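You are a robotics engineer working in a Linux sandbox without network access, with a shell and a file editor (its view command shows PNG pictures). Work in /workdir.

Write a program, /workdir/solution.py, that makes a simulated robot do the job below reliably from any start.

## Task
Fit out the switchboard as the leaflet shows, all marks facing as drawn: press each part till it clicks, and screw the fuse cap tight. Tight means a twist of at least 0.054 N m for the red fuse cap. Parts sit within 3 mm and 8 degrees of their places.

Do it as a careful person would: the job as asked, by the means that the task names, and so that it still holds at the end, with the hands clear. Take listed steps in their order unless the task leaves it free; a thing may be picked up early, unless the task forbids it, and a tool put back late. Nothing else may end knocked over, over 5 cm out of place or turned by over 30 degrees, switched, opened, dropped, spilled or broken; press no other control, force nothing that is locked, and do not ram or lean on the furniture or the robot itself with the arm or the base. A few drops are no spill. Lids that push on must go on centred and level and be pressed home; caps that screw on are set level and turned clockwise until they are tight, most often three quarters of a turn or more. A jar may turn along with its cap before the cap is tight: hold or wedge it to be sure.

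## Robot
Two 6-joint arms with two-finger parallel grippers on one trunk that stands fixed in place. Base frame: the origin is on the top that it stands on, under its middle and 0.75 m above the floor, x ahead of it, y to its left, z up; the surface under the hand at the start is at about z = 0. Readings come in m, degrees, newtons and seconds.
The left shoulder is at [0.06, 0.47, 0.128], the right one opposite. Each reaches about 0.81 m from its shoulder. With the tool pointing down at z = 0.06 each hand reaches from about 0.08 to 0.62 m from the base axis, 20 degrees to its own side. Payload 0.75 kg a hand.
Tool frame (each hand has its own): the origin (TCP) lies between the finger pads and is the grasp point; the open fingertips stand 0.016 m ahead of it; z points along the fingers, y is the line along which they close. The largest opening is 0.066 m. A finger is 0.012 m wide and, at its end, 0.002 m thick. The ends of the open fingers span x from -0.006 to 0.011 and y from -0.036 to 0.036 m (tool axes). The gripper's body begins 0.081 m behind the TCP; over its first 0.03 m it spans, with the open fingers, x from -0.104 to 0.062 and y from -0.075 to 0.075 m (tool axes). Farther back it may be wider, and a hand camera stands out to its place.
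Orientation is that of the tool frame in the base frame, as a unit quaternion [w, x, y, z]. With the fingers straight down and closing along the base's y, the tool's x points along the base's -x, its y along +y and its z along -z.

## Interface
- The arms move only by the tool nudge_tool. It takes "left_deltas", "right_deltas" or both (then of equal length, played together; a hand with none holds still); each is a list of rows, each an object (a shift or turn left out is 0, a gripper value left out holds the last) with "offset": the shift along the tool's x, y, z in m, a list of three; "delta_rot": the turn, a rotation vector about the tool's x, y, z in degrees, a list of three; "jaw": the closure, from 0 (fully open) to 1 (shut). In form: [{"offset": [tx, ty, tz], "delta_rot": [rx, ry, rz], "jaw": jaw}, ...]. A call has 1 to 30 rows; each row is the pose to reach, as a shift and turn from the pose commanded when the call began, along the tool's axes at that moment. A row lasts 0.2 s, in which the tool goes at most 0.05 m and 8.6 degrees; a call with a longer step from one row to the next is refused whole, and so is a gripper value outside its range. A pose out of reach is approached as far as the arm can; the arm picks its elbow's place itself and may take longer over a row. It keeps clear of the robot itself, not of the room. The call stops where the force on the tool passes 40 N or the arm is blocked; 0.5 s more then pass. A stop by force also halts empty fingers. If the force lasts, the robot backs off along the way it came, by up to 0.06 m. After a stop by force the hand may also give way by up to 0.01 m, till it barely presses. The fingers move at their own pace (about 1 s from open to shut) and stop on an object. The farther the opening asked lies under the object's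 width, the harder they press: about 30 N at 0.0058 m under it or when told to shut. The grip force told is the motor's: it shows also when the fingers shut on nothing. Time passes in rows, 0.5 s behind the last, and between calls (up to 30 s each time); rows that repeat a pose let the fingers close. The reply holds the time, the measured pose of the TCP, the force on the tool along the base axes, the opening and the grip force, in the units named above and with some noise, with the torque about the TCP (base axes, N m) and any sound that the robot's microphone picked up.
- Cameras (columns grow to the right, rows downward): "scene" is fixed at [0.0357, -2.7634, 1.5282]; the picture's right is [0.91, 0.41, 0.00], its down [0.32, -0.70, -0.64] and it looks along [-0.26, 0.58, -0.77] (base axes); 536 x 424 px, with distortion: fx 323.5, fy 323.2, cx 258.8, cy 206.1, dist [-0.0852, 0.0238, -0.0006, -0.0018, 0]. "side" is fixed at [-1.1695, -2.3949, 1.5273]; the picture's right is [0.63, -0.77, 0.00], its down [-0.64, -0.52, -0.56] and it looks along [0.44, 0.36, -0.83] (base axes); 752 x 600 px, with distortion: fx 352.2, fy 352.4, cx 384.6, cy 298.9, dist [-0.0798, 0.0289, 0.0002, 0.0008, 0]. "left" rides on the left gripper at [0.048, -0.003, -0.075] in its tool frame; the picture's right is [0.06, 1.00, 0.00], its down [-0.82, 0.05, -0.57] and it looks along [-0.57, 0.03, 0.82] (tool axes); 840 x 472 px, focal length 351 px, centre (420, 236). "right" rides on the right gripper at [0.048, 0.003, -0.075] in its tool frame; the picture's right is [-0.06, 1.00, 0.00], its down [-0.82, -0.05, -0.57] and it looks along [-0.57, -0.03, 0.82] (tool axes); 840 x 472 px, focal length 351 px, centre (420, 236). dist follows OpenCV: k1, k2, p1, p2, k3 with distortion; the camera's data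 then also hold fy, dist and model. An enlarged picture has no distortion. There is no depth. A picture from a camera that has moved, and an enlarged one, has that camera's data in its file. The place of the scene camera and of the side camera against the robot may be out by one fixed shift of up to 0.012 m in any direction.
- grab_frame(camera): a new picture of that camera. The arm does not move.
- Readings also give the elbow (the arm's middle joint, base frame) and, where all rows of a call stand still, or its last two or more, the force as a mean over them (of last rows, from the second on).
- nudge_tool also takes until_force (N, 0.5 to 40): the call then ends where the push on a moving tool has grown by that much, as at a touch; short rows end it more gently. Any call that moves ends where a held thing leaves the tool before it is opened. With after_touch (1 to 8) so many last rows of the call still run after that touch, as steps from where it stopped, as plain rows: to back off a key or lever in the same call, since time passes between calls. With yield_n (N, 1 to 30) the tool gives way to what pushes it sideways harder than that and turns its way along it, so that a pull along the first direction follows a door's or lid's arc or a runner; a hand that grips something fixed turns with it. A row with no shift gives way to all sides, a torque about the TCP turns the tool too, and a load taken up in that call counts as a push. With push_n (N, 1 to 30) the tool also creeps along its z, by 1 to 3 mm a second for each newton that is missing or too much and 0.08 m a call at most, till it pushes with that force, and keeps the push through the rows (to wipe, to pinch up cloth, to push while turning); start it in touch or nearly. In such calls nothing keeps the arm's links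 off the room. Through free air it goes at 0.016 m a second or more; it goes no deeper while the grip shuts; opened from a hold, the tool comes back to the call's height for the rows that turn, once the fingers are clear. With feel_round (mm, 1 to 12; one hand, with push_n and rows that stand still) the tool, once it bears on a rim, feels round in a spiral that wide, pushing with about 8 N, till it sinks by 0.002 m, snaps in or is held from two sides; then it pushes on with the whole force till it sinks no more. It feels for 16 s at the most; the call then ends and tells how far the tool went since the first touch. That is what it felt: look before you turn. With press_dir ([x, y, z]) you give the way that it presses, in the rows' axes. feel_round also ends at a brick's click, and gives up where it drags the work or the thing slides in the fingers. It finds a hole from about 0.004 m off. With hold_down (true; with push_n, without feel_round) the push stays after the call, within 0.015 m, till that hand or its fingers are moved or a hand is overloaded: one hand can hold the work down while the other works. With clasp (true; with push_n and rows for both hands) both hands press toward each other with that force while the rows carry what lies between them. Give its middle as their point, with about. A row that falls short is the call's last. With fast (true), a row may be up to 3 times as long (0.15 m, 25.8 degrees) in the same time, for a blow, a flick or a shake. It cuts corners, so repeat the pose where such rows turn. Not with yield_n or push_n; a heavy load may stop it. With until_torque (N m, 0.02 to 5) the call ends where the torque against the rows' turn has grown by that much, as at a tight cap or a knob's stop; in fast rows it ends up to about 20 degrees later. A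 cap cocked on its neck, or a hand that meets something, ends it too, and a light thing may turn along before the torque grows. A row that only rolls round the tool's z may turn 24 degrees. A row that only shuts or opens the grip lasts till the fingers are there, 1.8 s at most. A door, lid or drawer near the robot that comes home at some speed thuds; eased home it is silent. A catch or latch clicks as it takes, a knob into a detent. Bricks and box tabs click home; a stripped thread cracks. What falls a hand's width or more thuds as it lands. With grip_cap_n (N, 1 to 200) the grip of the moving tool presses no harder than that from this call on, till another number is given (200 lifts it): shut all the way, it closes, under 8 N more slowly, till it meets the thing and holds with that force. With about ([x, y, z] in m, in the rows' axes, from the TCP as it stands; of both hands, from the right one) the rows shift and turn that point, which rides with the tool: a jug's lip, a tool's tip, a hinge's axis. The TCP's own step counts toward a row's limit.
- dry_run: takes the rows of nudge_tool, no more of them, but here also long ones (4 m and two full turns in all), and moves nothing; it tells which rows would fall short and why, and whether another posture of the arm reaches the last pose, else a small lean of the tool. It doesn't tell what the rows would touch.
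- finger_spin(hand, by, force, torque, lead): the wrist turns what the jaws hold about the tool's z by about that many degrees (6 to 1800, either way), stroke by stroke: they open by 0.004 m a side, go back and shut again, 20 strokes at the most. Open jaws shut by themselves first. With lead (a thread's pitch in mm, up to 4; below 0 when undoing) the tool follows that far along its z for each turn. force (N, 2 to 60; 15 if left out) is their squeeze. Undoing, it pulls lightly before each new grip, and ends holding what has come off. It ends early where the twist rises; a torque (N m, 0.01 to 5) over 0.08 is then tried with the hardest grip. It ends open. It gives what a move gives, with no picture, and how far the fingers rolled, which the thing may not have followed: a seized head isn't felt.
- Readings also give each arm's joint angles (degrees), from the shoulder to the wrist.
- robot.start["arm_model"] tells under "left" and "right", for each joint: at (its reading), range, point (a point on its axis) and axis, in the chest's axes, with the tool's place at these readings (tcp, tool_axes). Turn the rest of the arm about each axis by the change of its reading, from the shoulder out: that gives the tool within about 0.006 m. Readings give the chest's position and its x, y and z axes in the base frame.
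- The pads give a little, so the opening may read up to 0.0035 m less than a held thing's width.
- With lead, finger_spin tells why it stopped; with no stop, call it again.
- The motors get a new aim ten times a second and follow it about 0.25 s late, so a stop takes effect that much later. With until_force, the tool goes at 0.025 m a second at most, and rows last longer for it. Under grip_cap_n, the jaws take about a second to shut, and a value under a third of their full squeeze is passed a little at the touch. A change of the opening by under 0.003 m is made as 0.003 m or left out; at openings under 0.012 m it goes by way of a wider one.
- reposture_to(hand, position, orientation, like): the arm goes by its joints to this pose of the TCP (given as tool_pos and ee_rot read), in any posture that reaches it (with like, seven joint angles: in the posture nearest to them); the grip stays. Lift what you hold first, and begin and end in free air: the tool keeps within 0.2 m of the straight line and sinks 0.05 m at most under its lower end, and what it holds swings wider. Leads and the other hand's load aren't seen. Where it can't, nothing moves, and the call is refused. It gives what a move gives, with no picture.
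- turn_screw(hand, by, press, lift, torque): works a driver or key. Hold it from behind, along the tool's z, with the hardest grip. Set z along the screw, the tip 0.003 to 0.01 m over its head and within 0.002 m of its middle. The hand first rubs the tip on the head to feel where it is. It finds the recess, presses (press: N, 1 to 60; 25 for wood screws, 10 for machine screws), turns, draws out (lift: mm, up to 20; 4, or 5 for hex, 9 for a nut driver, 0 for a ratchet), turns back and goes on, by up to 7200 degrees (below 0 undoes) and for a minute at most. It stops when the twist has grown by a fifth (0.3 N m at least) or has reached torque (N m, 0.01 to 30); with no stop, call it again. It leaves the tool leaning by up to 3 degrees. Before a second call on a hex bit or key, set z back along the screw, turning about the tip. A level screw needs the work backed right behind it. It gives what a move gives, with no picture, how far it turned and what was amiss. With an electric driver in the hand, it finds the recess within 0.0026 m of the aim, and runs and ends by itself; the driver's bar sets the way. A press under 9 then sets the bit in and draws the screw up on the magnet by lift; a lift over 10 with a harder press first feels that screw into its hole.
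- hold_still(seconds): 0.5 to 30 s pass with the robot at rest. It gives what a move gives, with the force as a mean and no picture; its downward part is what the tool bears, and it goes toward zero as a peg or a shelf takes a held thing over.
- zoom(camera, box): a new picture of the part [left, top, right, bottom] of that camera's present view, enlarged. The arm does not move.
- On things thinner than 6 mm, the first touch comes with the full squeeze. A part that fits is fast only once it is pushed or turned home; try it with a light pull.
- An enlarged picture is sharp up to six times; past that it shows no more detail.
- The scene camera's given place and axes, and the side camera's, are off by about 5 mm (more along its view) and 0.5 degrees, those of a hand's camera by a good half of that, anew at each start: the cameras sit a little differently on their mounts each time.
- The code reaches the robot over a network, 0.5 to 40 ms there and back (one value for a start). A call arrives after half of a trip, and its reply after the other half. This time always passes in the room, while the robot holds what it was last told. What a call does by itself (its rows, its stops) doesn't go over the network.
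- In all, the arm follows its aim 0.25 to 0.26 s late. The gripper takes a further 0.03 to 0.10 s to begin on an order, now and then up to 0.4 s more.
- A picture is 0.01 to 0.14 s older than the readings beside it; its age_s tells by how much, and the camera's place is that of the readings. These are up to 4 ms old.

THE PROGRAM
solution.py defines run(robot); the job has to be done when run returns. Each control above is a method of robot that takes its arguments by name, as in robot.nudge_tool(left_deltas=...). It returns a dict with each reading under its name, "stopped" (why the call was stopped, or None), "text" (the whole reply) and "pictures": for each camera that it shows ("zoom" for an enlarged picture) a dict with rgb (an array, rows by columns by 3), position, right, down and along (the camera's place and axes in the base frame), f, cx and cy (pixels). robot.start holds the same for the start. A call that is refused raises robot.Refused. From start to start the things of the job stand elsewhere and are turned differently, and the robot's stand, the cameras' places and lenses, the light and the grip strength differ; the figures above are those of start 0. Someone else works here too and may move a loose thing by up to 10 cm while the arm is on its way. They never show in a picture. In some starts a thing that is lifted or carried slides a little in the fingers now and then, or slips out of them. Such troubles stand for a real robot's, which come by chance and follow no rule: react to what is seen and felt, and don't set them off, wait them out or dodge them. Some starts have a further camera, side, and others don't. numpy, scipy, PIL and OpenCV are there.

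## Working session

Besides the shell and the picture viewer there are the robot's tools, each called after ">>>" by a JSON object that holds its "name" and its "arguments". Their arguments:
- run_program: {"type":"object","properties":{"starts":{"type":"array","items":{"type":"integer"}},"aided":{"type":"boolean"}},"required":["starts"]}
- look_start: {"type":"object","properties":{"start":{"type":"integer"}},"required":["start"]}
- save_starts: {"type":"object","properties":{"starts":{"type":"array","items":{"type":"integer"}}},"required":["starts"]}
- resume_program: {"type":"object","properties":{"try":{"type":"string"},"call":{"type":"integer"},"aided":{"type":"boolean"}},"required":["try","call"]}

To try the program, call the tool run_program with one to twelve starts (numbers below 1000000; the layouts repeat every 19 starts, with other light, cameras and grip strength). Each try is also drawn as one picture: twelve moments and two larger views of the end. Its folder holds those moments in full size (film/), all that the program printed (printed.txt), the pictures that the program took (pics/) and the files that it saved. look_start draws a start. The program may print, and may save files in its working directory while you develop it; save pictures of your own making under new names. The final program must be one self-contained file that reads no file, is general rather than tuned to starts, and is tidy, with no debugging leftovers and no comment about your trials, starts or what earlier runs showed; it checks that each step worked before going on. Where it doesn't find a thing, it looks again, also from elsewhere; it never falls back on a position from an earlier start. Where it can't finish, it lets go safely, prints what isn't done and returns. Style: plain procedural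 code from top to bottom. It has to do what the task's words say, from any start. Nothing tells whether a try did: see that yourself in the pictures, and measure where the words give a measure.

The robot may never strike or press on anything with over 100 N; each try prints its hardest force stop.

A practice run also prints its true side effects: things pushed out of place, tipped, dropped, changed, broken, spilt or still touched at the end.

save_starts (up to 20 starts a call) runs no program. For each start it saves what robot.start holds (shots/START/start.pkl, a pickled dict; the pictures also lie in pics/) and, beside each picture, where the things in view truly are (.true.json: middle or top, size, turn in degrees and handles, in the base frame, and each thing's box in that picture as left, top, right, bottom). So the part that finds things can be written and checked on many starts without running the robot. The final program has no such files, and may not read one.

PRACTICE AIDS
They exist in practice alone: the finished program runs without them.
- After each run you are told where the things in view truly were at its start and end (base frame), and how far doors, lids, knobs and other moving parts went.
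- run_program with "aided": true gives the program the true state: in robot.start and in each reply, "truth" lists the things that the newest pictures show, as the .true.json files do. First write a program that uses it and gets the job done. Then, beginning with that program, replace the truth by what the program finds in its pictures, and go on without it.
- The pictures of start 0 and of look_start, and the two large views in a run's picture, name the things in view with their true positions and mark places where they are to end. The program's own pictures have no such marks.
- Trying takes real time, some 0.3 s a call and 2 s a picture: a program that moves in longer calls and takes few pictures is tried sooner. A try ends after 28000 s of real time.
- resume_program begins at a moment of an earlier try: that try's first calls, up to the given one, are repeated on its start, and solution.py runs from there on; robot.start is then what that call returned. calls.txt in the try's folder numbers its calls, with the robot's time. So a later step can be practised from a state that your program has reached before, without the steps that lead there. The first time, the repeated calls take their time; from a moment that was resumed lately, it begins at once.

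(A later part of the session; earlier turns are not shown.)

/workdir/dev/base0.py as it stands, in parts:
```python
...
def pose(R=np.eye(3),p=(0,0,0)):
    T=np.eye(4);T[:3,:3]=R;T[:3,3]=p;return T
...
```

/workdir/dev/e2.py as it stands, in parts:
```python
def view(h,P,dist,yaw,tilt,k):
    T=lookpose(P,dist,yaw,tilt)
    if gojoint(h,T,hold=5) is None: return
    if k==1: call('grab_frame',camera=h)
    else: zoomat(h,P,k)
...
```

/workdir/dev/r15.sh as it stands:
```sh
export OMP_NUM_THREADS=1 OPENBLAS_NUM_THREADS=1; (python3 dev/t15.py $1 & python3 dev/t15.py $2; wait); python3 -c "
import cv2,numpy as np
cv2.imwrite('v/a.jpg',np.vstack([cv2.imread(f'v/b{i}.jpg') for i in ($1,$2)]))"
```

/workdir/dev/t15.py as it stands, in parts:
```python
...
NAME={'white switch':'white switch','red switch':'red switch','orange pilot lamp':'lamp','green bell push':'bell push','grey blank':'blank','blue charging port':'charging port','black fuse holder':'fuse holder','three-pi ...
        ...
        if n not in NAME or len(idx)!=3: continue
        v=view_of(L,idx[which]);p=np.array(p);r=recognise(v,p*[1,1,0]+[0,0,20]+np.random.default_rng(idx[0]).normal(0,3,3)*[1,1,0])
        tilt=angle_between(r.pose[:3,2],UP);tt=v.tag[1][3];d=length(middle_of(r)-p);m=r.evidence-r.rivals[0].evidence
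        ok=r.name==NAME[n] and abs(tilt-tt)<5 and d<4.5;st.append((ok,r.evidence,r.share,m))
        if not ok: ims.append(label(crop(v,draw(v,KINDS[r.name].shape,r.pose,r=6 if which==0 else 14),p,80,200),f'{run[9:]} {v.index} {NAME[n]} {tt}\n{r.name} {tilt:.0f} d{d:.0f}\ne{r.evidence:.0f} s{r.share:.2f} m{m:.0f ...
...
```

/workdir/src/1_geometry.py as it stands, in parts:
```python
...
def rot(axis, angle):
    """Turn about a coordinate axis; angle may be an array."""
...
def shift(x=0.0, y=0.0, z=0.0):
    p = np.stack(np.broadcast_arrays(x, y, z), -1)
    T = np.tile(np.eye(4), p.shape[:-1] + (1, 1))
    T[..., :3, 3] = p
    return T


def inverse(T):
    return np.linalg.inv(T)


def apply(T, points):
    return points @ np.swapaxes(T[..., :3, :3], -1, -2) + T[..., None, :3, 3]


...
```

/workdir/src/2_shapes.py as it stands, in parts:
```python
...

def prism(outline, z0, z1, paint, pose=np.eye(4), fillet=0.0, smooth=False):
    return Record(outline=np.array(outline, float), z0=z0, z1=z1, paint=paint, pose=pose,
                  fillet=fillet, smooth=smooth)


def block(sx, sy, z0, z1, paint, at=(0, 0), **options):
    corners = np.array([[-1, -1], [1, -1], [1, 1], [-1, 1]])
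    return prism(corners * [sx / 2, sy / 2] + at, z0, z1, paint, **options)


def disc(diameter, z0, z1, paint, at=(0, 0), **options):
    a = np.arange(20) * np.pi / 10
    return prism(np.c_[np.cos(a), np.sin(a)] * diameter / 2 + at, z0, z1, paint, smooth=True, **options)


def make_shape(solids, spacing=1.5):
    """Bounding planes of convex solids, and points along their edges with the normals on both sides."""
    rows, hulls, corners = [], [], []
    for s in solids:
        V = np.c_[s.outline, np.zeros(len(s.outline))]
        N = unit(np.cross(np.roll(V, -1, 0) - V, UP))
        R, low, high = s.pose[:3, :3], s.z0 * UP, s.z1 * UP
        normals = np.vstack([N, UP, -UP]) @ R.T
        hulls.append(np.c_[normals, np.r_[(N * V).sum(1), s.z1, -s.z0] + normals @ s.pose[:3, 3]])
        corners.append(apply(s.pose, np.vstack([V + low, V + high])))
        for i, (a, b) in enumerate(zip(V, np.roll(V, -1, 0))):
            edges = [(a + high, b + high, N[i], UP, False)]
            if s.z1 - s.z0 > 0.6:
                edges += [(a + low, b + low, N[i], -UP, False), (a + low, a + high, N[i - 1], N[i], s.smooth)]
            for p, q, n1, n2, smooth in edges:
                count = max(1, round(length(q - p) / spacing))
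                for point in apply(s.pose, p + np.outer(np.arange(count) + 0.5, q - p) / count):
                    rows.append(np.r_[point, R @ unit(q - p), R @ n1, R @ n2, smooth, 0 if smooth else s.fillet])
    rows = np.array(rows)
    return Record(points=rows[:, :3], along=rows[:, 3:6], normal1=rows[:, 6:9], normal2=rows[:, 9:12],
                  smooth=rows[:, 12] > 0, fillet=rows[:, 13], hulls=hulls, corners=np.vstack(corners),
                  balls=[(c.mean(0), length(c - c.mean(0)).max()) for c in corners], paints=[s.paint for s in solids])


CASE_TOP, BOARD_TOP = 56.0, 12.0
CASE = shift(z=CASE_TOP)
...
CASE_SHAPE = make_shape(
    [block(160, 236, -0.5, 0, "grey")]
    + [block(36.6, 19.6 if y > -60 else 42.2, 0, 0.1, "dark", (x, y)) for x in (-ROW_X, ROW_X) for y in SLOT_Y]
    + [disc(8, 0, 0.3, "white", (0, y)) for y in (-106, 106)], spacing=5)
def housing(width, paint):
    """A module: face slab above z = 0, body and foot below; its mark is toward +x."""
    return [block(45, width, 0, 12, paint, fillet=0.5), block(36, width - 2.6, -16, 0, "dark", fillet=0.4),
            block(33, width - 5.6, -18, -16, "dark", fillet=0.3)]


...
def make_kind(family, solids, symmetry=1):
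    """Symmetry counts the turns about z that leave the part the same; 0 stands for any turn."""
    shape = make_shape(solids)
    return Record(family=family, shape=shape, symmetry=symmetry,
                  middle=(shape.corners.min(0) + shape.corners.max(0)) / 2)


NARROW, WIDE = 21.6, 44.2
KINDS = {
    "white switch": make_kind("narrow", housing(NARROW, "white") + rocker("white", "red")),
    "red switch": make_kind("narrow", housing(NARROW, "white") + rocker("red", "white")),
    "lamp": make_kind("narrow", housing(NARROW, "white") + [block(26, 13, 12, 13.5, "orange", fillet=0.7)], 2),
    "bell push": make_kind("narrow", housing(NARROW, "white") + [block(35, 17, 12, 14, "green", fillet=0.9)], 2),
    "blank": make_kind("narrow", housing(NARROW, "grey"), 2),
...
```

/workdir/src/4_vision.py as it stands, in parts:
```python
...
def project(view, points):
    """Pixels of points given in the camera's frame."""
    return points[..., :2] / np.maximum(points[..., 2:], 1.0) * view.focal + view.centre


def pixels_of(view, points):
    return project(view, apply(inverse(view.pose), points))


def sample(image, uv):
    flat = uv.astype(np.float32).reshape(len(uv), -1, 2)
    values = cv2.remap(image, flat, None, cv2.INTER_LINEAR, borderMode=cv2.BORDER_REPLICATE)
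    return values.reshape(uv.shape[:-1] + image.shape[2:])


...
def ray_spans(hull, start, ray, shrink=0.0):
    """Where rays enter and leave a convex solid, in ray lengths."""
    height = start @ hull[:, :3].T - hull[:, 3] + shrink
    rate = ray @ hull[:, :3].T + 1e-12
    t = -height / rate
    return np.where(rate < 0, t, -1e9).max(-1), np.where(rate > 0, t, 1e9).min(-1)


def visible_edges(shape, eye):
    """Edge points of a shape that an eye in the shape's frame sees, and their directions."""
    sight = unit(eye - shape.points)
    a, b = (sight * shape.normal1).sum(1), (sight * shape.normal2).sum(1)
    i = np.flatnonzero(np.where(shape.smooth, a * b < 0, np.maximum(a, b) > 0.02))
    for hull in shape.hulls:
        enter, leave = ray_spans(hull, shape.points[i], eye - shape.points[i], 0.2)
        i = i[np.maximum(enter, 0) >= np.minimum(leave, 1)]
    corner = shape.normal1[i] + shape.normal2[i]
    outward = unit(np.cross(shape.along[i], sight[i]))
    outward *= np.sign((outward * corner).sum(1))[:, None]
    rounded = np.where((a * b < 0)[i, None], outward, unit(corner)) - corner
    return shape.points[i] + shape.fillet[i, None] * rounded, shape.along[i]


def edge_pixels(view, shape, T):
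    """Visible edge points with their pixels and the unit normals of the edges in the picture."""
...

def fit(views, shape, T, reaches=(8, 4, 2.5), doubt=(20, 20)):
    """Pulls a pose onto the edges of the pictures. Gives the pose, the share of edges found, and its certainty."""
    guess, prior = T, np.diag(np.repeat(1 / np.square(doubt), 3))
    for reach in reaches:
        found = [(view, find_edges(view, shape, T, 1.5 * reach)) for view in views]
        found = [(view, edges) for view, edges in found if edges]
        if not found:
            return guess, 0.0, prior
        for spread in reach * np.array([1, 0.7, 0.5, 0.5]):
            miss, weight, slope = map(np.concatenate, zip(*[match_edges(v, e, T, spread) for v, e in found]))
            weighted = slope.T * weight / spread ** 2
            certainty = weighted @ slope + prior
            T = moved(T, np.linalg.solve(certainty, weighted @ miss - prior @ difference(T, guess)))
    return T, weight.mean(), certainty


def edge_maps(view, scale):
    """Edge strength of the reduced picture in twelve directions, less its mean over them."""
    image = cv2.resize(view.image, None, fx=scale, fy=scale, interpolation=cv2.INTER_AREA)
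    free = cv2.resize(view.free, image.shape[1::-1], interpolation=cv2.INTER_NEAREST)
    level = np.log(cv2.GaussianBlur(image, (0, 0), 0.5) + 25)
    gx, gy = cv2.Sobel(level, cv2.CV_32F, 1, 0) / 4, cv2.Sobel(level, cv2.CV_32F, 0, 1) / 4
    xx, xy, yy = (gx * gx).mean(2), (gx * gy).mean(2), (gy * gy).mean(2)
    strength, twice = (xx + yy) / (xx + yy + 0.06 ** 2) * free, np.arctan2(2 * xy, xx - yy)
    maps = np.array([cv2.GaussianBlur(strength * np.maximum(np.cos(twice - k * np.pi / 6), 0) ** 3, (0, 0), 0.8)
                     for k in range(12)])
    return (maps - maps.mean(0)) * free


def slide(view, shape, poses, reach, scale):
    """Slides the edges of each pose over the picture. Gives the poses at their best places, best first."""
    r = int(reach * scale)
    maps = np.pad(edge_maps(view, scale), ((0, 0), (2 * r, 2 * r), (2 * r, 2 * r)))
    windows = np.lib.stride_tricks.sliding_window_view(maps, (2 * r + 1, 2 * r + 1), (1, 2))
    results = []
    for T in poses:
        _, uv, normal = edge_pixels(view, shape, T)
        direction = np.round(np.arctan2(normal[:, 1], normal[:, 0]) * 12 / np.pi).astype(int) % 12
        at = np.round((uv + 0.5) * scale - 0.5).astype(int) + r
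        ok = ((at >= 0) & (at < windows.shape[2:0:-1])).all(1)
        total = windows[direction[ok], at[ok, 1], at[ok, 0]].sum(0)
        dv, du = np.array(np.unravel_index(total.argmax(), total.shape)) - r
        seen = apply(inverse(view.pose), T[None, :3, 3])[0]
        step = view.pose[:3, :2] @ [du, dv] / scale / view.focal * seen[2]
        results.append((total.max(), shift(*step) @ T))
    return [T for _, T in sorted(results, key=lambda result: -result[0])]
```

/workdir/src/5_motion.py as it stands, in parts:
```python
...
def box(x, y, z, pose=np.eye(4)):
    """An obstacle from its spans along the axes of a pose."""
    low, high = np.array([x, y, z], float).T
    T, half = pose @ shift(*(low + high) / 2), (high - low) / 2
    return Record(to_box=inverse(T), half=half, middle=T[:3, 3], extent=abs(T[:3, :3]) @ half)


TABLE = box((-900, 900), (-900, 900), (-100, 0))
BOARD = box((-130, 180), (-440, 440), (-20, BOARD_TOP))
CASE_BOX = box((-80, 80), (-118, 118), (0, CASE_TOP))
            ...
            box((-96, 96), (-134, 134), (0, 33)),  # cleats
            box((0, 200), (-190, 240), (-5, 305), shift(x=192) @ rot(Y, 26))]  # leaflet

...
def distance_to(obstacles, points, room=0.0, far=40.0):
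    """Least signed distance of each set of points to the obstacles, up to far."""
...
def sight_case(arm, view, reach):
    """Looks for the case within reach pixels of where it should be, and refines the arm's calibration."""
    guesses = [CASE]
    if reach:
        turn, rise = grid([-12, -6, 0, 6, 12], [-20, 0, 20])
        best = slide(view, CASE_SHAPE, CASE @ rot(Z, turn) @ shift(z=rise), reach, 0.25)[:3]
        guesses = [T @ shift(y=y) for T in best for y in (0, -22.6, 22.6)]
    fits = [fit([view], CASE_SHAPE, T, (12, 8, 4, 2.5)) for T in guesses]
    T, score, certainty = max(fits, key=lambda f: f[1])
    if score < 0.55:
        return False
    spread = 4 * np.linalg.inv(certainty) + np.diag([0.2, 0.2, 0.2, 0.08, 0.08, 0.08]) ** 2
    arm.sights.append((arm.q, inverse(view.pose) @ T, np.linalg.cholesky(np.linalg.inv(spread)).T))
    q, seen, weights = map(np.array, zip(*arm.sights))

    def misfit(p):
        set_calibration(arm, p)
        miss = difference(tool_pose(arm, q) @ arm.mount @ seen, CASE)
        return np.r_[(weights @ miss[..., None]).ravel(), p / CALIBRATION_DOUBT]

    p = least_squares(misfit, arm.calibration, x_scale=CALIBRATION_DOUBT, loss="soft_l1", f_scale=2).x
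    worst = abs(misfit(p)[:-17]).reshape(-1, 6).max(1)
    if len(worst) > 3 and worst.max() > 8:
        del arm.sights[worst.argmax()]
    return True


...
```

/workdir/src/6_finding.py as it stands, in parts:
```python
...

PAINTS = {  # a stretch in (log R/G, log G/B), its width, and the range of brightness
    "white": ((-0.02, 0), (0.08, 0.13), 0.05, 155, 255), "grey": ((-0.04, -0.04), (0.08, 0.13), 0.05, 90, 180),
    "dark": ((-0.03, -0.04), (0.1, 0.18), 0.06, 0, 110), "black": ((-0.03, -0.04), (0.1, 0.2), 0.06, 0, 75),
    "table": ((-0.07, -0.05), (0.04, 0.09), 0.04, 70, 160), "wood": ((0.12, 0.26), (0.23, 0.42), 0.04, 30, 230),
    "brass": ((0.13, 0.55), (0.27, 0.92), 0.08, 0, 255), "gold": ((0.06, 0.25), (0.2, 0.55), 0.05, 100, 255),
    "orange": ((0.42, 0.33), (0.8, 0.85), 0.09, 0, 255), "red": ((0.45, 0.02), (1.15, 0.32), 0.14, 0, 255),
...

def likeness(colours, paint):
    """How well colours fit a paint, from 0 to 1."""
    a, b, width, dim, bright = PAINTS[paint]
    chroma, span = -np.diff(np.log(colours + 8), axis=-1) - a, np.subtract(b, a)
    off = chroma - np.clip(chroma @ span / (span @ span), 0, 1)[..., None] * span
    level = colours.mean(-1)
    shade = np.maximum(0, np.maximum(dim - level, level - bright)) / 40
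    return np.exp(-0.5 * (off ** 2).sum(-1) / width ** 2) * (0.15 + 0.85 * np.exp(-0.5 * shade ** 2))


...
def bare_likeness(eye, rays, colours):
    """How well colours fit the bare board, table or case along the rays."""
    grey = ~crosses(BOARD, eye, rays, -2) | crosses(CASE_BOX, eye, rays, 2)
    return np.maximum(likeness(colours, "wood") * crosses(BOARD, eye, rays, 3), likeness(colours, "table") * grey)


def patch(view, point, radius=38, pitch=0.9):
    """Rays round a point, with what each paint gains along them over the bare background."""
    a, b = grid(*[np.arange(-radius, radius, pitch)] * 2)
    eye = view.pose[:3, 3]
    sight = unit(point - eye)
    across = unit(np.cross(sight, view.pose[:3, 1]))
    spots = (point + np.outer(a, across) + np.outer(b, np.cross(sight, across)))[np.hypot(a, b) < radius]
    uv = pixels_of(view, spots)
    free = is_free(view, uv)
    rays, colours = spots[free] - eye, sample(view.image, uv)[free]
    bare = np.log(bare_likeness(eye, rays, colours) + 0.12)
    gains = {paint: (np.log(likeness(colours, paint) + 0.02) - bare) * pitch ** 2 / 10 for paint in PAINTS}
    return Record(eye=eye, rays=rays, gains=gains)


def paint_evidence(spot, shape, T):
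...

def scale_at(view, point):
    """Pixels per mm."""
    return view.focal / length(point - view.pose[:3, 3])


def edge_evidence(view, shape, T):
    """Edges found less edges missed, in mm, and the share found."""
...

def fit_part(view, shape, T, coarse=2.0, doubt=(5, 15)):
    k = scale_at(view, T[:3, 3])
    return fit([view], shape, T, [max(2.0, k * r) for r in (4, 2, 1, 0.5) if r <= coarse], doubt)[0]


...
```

View /workdir/v/a.jpg

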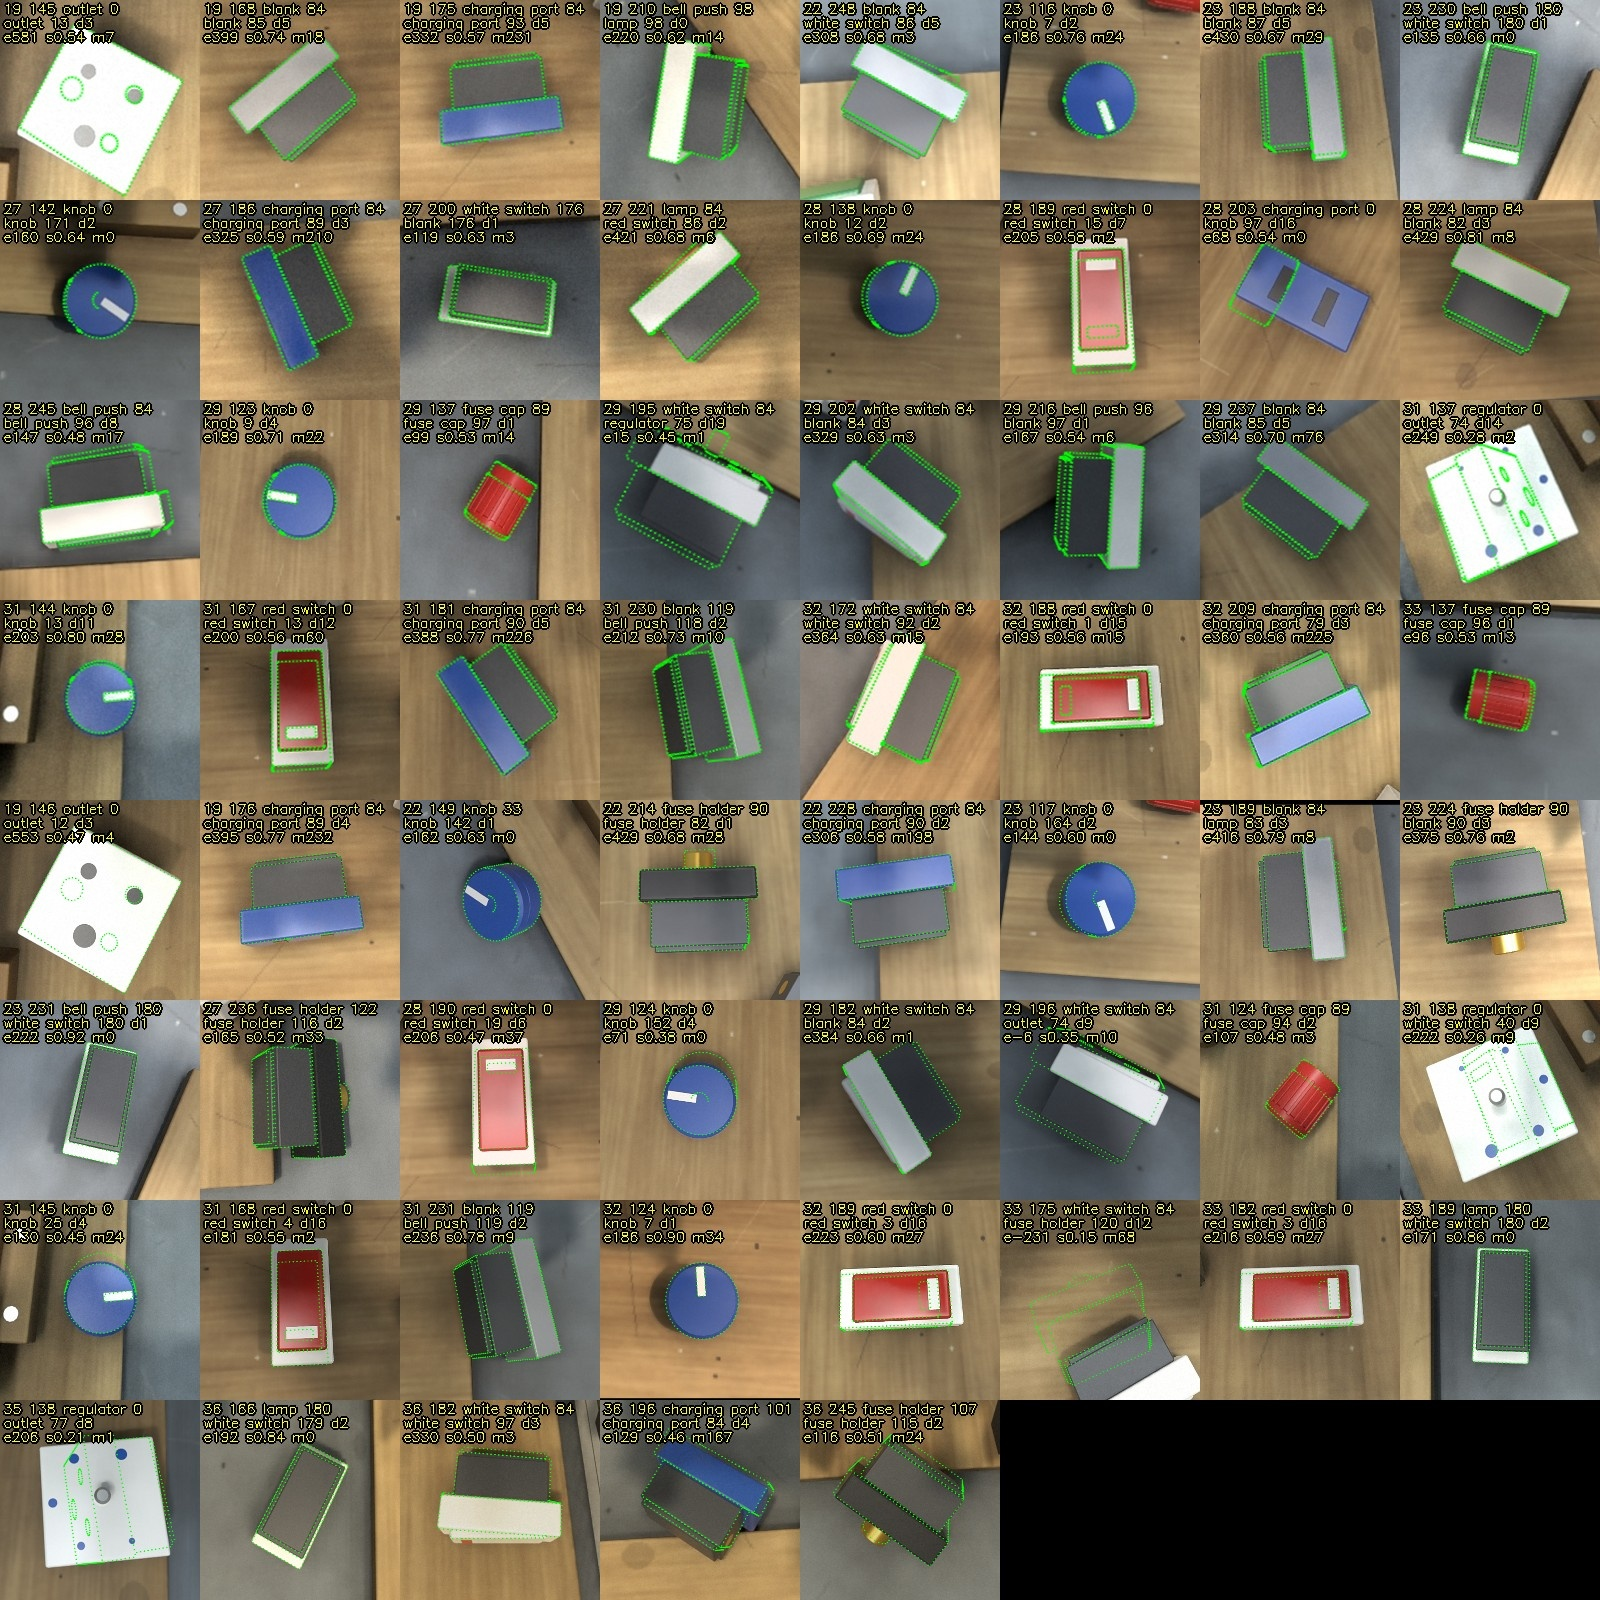

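```bash
cd /workdir; python3 - <<'E'
s=open('/workdir/src/6_finding.py').read()
a=s.index('def fit_part');
s=s[:a]+'''def fit_part(view, shape, T, coarse=2.0, flat=False):
    """Fits a part that lies flat on something, or one that is free to tilt."""
    k = scale_at(view, T[:3, 3])
    reaches = [max(2.0, k * r) for r in (4, 2, 1, 0.5) if r <= coarse]
    return fit([view], shape, T, reaches, [5, 5, 0.2, 0.2, 0.2, 15] if flat else [5, 5, 2, 8, 8, 15])[0]


def ground_at(points):
    """Height of the fixed surface under points."""
    level = np.zeros(points.shape[:-1])
    for b in (BOARD, CASE_BOX):
        level[(abs(points[..., :2] - b.middle[:2]) < b.half[:2]).all(-1)] = b.middle[2] + b.half[2]
    return level


PATTERNS = [  # family, shape to search with, the paint that calls for it, its roll when it lies on its side
    ("narrow", make_shape(housing(NARROW, "pale")), None, 84), ("wide", make_shape(housing(WIDE, "white")), None, 84),
    ("narrow", KINDS["charging port"].shape, "blue", 84), ("narrow", KINDS["bell push"].shape, "green", 84),
    ("narrow", KINDS["red switch"].shape, "red", 84), ("narrow", KINDS["fuse holder"].shape, "brass", 90),
    ("knob", make_shape([disc(28, 0, 16, "blue", fillet=0.8)]), "blue", 90),
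    ("cap", make_shape([disc(19.7, 0, 24, "red", fillet=0.6)]), "red", 90),
    ("link", KINDS["fuse link"].shape, None, 90)]


def ways_to_lie(family, shape, side, eye, point):
    """Groups of poses on the line of sight to a point, each with whether the part then lies flat."""
    square = family in ("narrow", "wide")
    middle = (shape.corners.min(0) + shape.corners.max(0)) / 2
    ring = point + np.c_[np.cos(np.arange(8) * np.pi / 4), np.sin(np.arange(8) * np.pi / 4), np.zeros(8)] * 22
    levels = np.unique(ground_at(ring))

    def poses(leans, level, rise=0):
        yaw, pitch, roll = np.array([(yaw, pitch, roll) for pitch, roll in leans for yaw in range(0, 360, 15)
                                     if yaw < (360 if square and (pitch or roll % 180) else 180)
                                     and (square or roll or not yaw)]).T
        T = rot(Z, yaw) @ rot(Y, pitch) @ rot(X, roll) @ shift(*-middle)
        z = level + rise - apply(T, shape.corners)[..., 2].min(-1)
        return shift(*(eye + np.outer((z - eye[2]) / (point[2] - eye[2]), point - eye)).T) @ T

    flat = [(0, 0), (0, side)] + [(0, 180)] * square
    leaning = [(0, 42), (0, 65), (0, 105), (0, 125), (17, 88), (-17, 88), (75, 0)] if square \\
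        else [(0, 33), (0, 62), (0, 118), (0, 147)]
    return [(poses([lean], level), True) for lean in flat for level in levels] + [(poses(leaning, levels[0]), False)]


def variants(family):
    """The parts of a family, each in the ways round that its outline can't tell apart."""
    turns = {"narrow": rot(Z, [0, 180]), "wide": rot(Z, [0, 90, 180, 270]),
             "knob": [shift(z=16) @ rot(X, 180), *(f @ rot(Z, a) for a in range(0, 360, 15)
                                                   for f in (np.eye(4), shift(z=16) @ rot(X, 180)))],
             "cap": [np.eye(4), shift(z=24) @ rot(X, 180)]}.get(family, [np.eye(4)])
    return [(name, turn) for name, kind in KINDS.items() if kind.family == family
            for turn in turns[:1 if kind.symmetry == 2 else None]]


def middle_of(part):
    return apply(part.pose, KINDS[part.name].middle[None])[0]


def weigh(view, spot, family, T, flat, trials=3):
    """Fits the likeliest parts of a family at about a pose. Gives them, the best first."""
    options = []
    for name, turn in variants(family):
        shape = KINDS[name].shape
        options.append(Record(name=name, pose=T @ turn, flat=flat, evidence=paint_evidence(spot, shape, T @ turn)
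                              + edge_evidence(view, shape, T @ turn)[0]))
    options.sort(key=lambda o: -o.evidence)
    for option in options[:trials]:
        shape = KINDS[option.name].shape
        option.pose = fit_part(view, shape, option.pose, 1, flat)
        edges, option.share = edge_evidence(view, shape, option.pose)
        option.evidence = paint_evidence(spot, shape, option.pose) + edges
    return sorted(options[:trials], key=lambda o: -o.evidence) + options[trials:]


def unlikeliness(shape, T, flat):
    """Counts against a pose in which a part would lean, hover, or stick in something."""
    points = apply(T, shape.points)
    gap = distance_to([TABLE, BOARD, CASE_BOX], points)
    on_step = np.ptp(ground_at(points)) > 0
    return min(60, 2 * gap ** 2) + (0 if flat else 12 if on_step else 40)


def recognise(view, point, reach=14, families=("narrow", "wide", "knob", "cap")):
    """The part that best explains the picture near a point, or None."""
    spot, k = patch(view, point, 30 + reach), scale_at(view, point)
    maps = edge_maps(view, min(1, 1.3 / k))
    guesses = []
    for family, shape, paint, side in PATTERNS:
        if family not in families or paint and (spot.gains[paint] > 0.1).sum() < 25:
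            continue
        found = []
        for poses, flat in ways_to_lie(family, shape, side, spot.eye, point):
            for T in slide(view, maps, shape, poses, reach * k)[:2 if flat else 5]:
                T = fit_part(view, shape, T, 2, flat)
                found.append((edge_evidence(view, shape, T)[0] + paint_evidence(spot, shape, T)
                              - unlikeliness(shape, T, flat), family, T, flat))
        guesses += sorted(found, key=lambda f: -f[0])[:2]
    guesses.sort(key=lambda g: -g[0])
    results = [weigh(view, spot, *guess[1:]) for guess in guesses[:4] if guess[0] > guesses[0][0] - 120]
    if not results:
        return None
    options = max(results, key=lambda r: r[0].evidence - unlikeliness(KINDS[r[0].name].shape, r[0].pose, r[0].flat))
    options[0].rivals = options[1:]
    return options[0]


'''
s=s.replace('''    "table": ((''','''    "pale": ((-0.03, -0.02), (0.08, 0.13), 0.05, 110, 255),
    "table": ((''')
open('/workdir/src/6_finding.py','w').write(s)
s=open('/workdir/src/4_vision.py').read()
s=s.replace('''def fit(views, shape, T, reaches=(8, 4, 2.5), doubt=(20, 20)):''','''def fit(views, shape, T, reaches=(8, 4, 2.5), doubt=(20,) * 6):''').replace('np.diag(np.repeat(1 / np.square(doubt), 3))','np.diag(1 / np.square(doubt))')
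a=s.index('def slide(')
s=s[:a]+'''def slide(view, maps, shape, poses, reach):
    """Slides the edges of each pose over the picture. Gives the poses at their best places, best first."""
    scale = maps.shape[2] / view.free.shape[1]
    r = int(reach * scale)
    windows = np.lib.stride_tricks.sliding_window_view(np.pad(maps, ((0, 0), (2 * r, 2 * r), (2 * r, 2 * r))),
                                                       (2 * r + 1, 2 * r + 1), (1, 2))
    results = []
    for T in poses:
        _, uv, normal = edge_pixels(view, shape, T)
        direction = np.round(np.arctan2(normal[:, 1], normal[:, 0]) * 12 / np.pi).astype(int) % 12
        at = np.round((uv + 0.5) * scale - 0.5).astype(int) + r
        ok = ((at >= 0) & (at < windows.shape[2:0:-1])).all(1)
        total = windows[direction[ok], at[ok, 1], at[ok, 0]].sum(0)
        step = (np.array(np.unravel_index(total.argmax(), total.shape))[::-1] - r) / scale
        middle = apply(T, shape.points.mean(0, keepdims=True))[0]
        target = point_at(view, pixels_of(view, middle[None])[0] + step, middle[2])
        results.append((total.max(), shift(*target - middle) @ T))
    return [T for _, T in sorted(results, key=lambda result: -result[0])]


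'''
s=s.replace('''def sample(image, uv):''','''def point_at(view, uv, z):
    """Where the line of sight of a pixel meets the height z."""
    ray = view.pose[:3, :3] @ np.r_[(uv - view.centre) / view.focal, 1]
    return view.pose[:3, 3] + ray * (z - view.pose[2, 3]) / ray[2]


def sample(image, uv):''')
open('/workdir/src/4_vision.py','w').write(s)
s=open('/workdir/src/5_motion.py').read()
s=s.replace("slide(view, CASE_SHAPE, CASE @ rot(Z, turn) @ shift(z=rise), reach, 0.25)","slide(view, edge_maps(view, 0.25), CASE_SHAPE, CASE @ rot(Z, turn) @ shift(z=rise), reach)")
s=s.replace("box((0, 200), (-190, 240), (-5, 305), shift(x=192) @ rot(Y, 26))","box((0, 200), (-250, 245), (-5, 305), shift(x=188) @ rot(Y, 26))")
open('/workdir/src/5_motion.py','w').write(s)
s=open('/workdir/dev/t15.py').read()
s=s.replace("r=recognise(v,p*[1,1,0]+[0,0,20]+","r=recognise(v,point_at(v,pixels_of(v,p[None])[0],20)+")
s=s.replace("ok=r.name==NAME[n] and abs(tilt-tt)<5 and d<4.5;","ok=(r.name==NAME[n] or any(o.name==NAME[n] and o.evidence>r.evidence-15 for o in r.rivals)) and abs(tilt-tt)<7 and d<4.5;")
open('/workdir/dev/t15.py','w').write(s)
E
bash dev/r15.sh 1 2
```

```text
1 172 166.0 1.054401937854651 [[33.92, 88.36, 172.88, 413.31], [0.28, 0.4, 0.57, 0.76], [0.0, 2.48, 7.16, 34.91]]
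2 172 163.0 1.2130421375813953 [[81.04, 103.91, 160.05, 395.26], [0.41, 0.46, 0.56, 0.69], [0.0, 0.61, 1.98, 41.2]]
```

View /workdir/v/a.jpg

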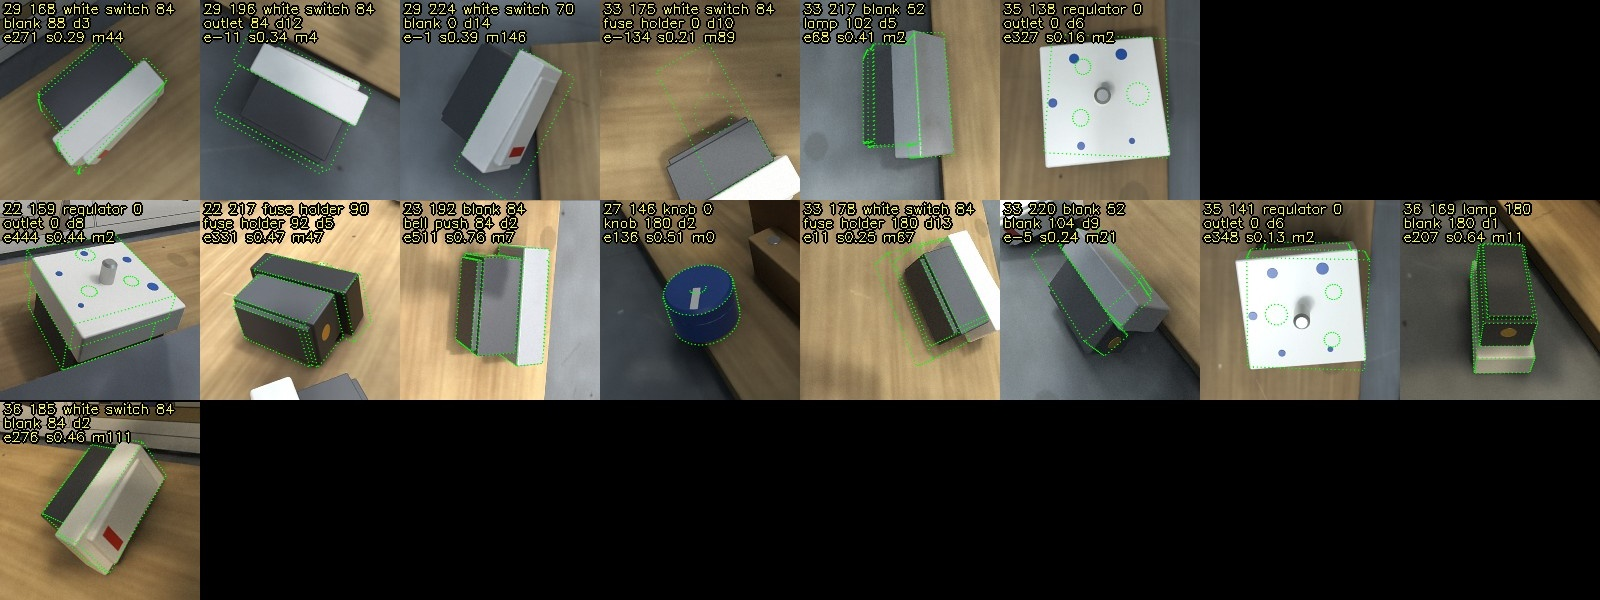

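```bash
cd /workdir; python3 - <<'E'
s=open('/workdir/src/4_vision.py').read()
a=s.index('def edge_maps(')
s=s[:a]+'''def reduced(view, scale, middle, half):
    """A smaller copy of the part of a picture round a pixel, with its edge strength in twelve directions."""
    size = (2 * np.multiply(half, scale)).astype(int).tolist()
    warp = np.c_[np.eye(2) * scale, (half - middle) * scale]
    image = cv2.warpAffine(cv2.GaussianBlur(view.image, (0, 0), 0.45 / scale), warp, size,
                           borderMode=cv2.BORDER_REPLICATE)
    free = cv2.warpAffine(view.free, warp, size, flags=cv2.INTER_NEAREST)
    level = np.log(image + 25)
    gx, gy = cv2.Sobel(level, cv2.CV_32F, 1, 0) / 4, cv2.Sobel(level, cv2.CV_32F, 0, 1) / 4
    xx, xy, yy = (gx * gx).mean(2), (gx * gy).mean(2), (gy * gy).mean(2)
    strength, twice = (xx + yy) / (xx + yy + 0.06 ** 2) * free, np.arctan2(2 * xy, xx - yy)
    maps = np.array([cv2.GaussianBlur(strength * np.maximum(np.cos(twice - k * np.pi / 6), 0) ** 3, (0, 0), 0.8)
                     for k in range(12)])
    return Record(image=image, free=free, pose=view.pose, focal=view.focal * scale, centre=warp @ np.r_[view.centre, 1],
                  strength=strength, edges=(maps - maps.mean(0)) * free, gains=None)


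def render(view, shape, T):
    """Rows, columns and paints of the pixels that a shape covers; its solids are stacked along z."""
    C = inverse(view.pose) @ T
    eye_height = inverse(C)[2, 3]
    canvas = np.zeros(view.free.shape, np.uint8)
    for solid in sorted(shape.solids, key=lambda s: -abs(s.level - eye_height)):
        outline = np.clip(16 * project(view, apply(C, solid.corners)), -1e5, 1e5).astype(np.int32)
        cv2.fillConvexPoly(canvas, cv2.convexHull(outline), 1 + list(PAINTS).index(solid.paint), shift=4)
    v, u = np.nonzero(canvas)
    return v, u, canvas[v, u] - 1


def slide(view, shape, poses, reach):
    """Slides each pose over a reduced picture. Gives the poses at their best places, best first."""
    r = int(reach)
    maps = view.edges if view.gains is None else np.concatenate([view.edges, view.gains * 6])
    windows = np.lib.stride_tricks.sliding_window_view(np.pad(maps, ((0, 0), (2 * r, 2 * r), (2 * r, 2 * r))),
                                                       (2 * r + 1, 2 * r + 1), (1, 2))
    results = []
    for T in poses:
        _, uv, normal = edge_pixels(view, shape, T)
        direction = np.round(np.arctan2(normal[:, 1], normal[:, 0]) * 12 / np.pi).astype(int) % 12
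        at = np.round(uv).astype(int) + r
        ok = ((at >= 0) & (at < windows.shape[2:0:-1])).all(1)
        total = windows[direction[ok], at[ok, 1], at[ok, 0]].sum(0)
        if view.gains is not None:
            v, u, paint = render(view, shape, T)
            some = (v % 4 == 0) & (u % 4 == 0)
            total += windows[12 + paint[some], v[some] + r, u[some] + r].sum(0)
        step = np.array(np.unravel_index(total.argmax(), total.shape))[::-1] - r
        middle = apply(T, shape.middle[None])[0]
        target = point_at(view, pixels_of(view, middle[None])[0] + step, middle[2])
        results.append((total.max(), shift(*target - middle) @ T))
    return [T for _, T in sorted(results, key=lambda result: -result[0])]


'''
s=s.replace('''    for hull in shape.hulls:
        enter, leave = ray_spans(hull, shape.points[i], eye - shape.points[i], 0.2)''','''    for solid in shape.solids:
        enter, leave = ray_spans(solid.hull, shape.points[i], eye - shape.points[i], 0.2)''')
open('/workdir/src/4_vision.py','w').write(s)

s=open('/workdir/src/2_shapes.py').read()
s=s.replace("rows, hulls, corners = [], [], []","rows = []")
s=s.replace("hulls.append(np.c_[normals, np.r_[(N * V).sum(1), s.z1, -s.z0] + normals @ s.pose[:3, 3]])","s.hull = np.c_[normals, np.r_[(N * V).sum(1), s.z1, -s.z0] + normals @ s.pose[:3, 3]]")
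s=s.replace("corners.append(apply(s.pose, np.vstack([V + low, V + high])))","s.corners = apply(s.pose, np.vstack([V + low, V + high]))\n        s.level = s.corners[:, 2].max()")
s=s.replace("    rows = np.array(rows)\n","    rows, corners = np.array(rows), np.vstack([s.corners for s in solids])\n")
a=s.index("hulls=hulls");b=s.index("CASE_TOP,")
s=s[:a]+"solids=solids, corners=corners,\n                  middle=(corners.min(0) + corners.max(0)) / 2)\n\n\n"+s[b:]
s=s.replace('''    shape = make_shape(solids)
    return Record(family=family, shape=shape, symmetry=symmetry,
                  middle=(shape.corners.min(0) + shape.corners.max(0)) / 2)
''','''    return Record(family=family, shape=make_shape(solids), symmetry=symmetry)
''')
t=open('/workdir/src/6_finding.py').read()
a=t.index('PAINTS = {');b=t.index('def likeness')
s=s.replace("def prism(",t[a:b]+"def prism(",1);t=t[:a]+t[b:]
open('/workdir/src/2_shapes.py','w').write(s)

a=t.index('def patch');b=t.index('def scale_at')
t=t[:a]+'''def pixel_rays(view):
    u, v = np.meshgrid(*map(np.arange, view.free.shape[::-1]))
    return np.dstack([(np.dstack([u, v]) - view.centre) / view.focal, np.ones(u.shape)]) @ view.pose[:3, :3].T


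def patch(view, point, radius):
    """The picture round a point, with what each paint gains there over the bare background."""
    k = scale_at(view, point)
    spot = reduced(view, 1.3 / k, pixels_of(view, point[None])[0], np.full(2, radius * k))
    bare = np.log(bare_likeness(view.pose[:3, 3], pixel_rays(spot), spot.image) + 0.12)
    spot.gains = np.float32([(np.log(likeness(spot.image, paint) + 0.02) - bare) * spot.free / 17 for paint in PAINTS])
    return spot


def paint_evidence(spot, shape, T):
    v, u, paint = render(spot, shape, T)
    return spot.gains[paint, v, u].sum()


'''+t[b:]
t=t.replace('''    ("narrow", KINDS["charging port"].shape, "blue", 84), ("narrow", KINDS["bell push"].shape, "green", 84),
    ("narrow", KINDS["red switch"].shape, "red", 84), ("narrow", KINDS["fuse holder"].shape, "brass", 90),
''','''    ("narrow", make_shape(housing(NARROW, "white") + [block(35, 17, 12, 14.2, "white", fillet=0.9)]), "red", 84),
    ("narrow", make_shape(housing(NARROW, "white") + [block(35, 17, 12, 14.2, "red", fillet=0.9)]), "red", 84),
    ("narrow", KINDS["charging port"].shape, "blue", 84), ("narrow", KINDS["bell push"].shape, "green", 84),
    ("narrow", KINDS["fuse holder"].shape, "black", 90),
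''')
t=t.replace("    middle = (shape.corners.min(0) + shape.corners.max(0)) / 2\n","").replace("shift(*-middle)","shift(*-shape.middle)")
t=t.replace("KINDS[part.name].middle","KINDS[part.name].shape.middle")
t=t.replace('''             "knob": [shift(z=16) @ rot(X, 180), *(f @ rot(Z, a) for a in range(0, 360, 15)
                                                   for f in (np.eye(4), shift(z=16) @ rot(X, 180)))],''','''             "knob": [*rot(Z, np.arange(0, 360, 15)), *shift(z=16) @ rot(X, 180) @ rot(Z, np.arange(0, 360, 15))],''')
t=t.replace('''    options.sort(key=lambda o: -o.evidence)
    for option''','''    options.sort(key=lambda o: -o.evidence)
    if family == "knob":
        options = [options[0], next(o for o in options if o.pose[:3, 2] @ options[0].pose[:3, 2] < 0)]
    for option''')
t=t.replace('''    spot, k = patch(view, point, 30 + reach), scale_at(view, point)
    maps = edge_maps(view, min(1, 1.3 / k))
''','''    spot = patch(view, point, 34 + reach)
''').replace("(spot.gains[paint] > 0.1).sum() < 25","(spot.gains[list(PAINTS).index(paint)] > 0.08).sum() < 25").replace("side, spot.eye, point","side, view.pose[:3, 3], point").replace("slide(view, maps, shape, poses, reach * k)","slide(spot, shape, poses, 1.3 * reach)")
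open('/workdir/src/6_finding.py','w').write(t)
s=open('/workdir/src/5_motion.py').read()
s=s.replace("best = slide(view, edge_maps(view, 0.25), CASE_SHAPE, CASE @ rot(Z, turn) @ shift(z=rise), reach)[:3]","small = reduced(view, 0.25, arm.size / 2, arm.size / 2)\n        best = slide(small, CASE_SHAPE, CASE @ rot(Z, turn) @ shift(z=rise), reach / 4)[:3]")
open('/workdir/src/5_motion.py','w').write(s)
E
bash dev/r15.sh 1 2
```

```text
1 172 170.0 1.450634057744186 [[92.21, 106.06, 168.47, 437.21], [0.38, 0.46, 0.6, 0.76], [0.0, 2.82, 8.1, 37.6]]
2 172 164.0 1.7509896416918602 [[78.32, 119.53, 172.03, 404.63], [0.41, 0.49, 0.58, 0.7], [0.0, 0.2, 1.88, 44.29]]
```

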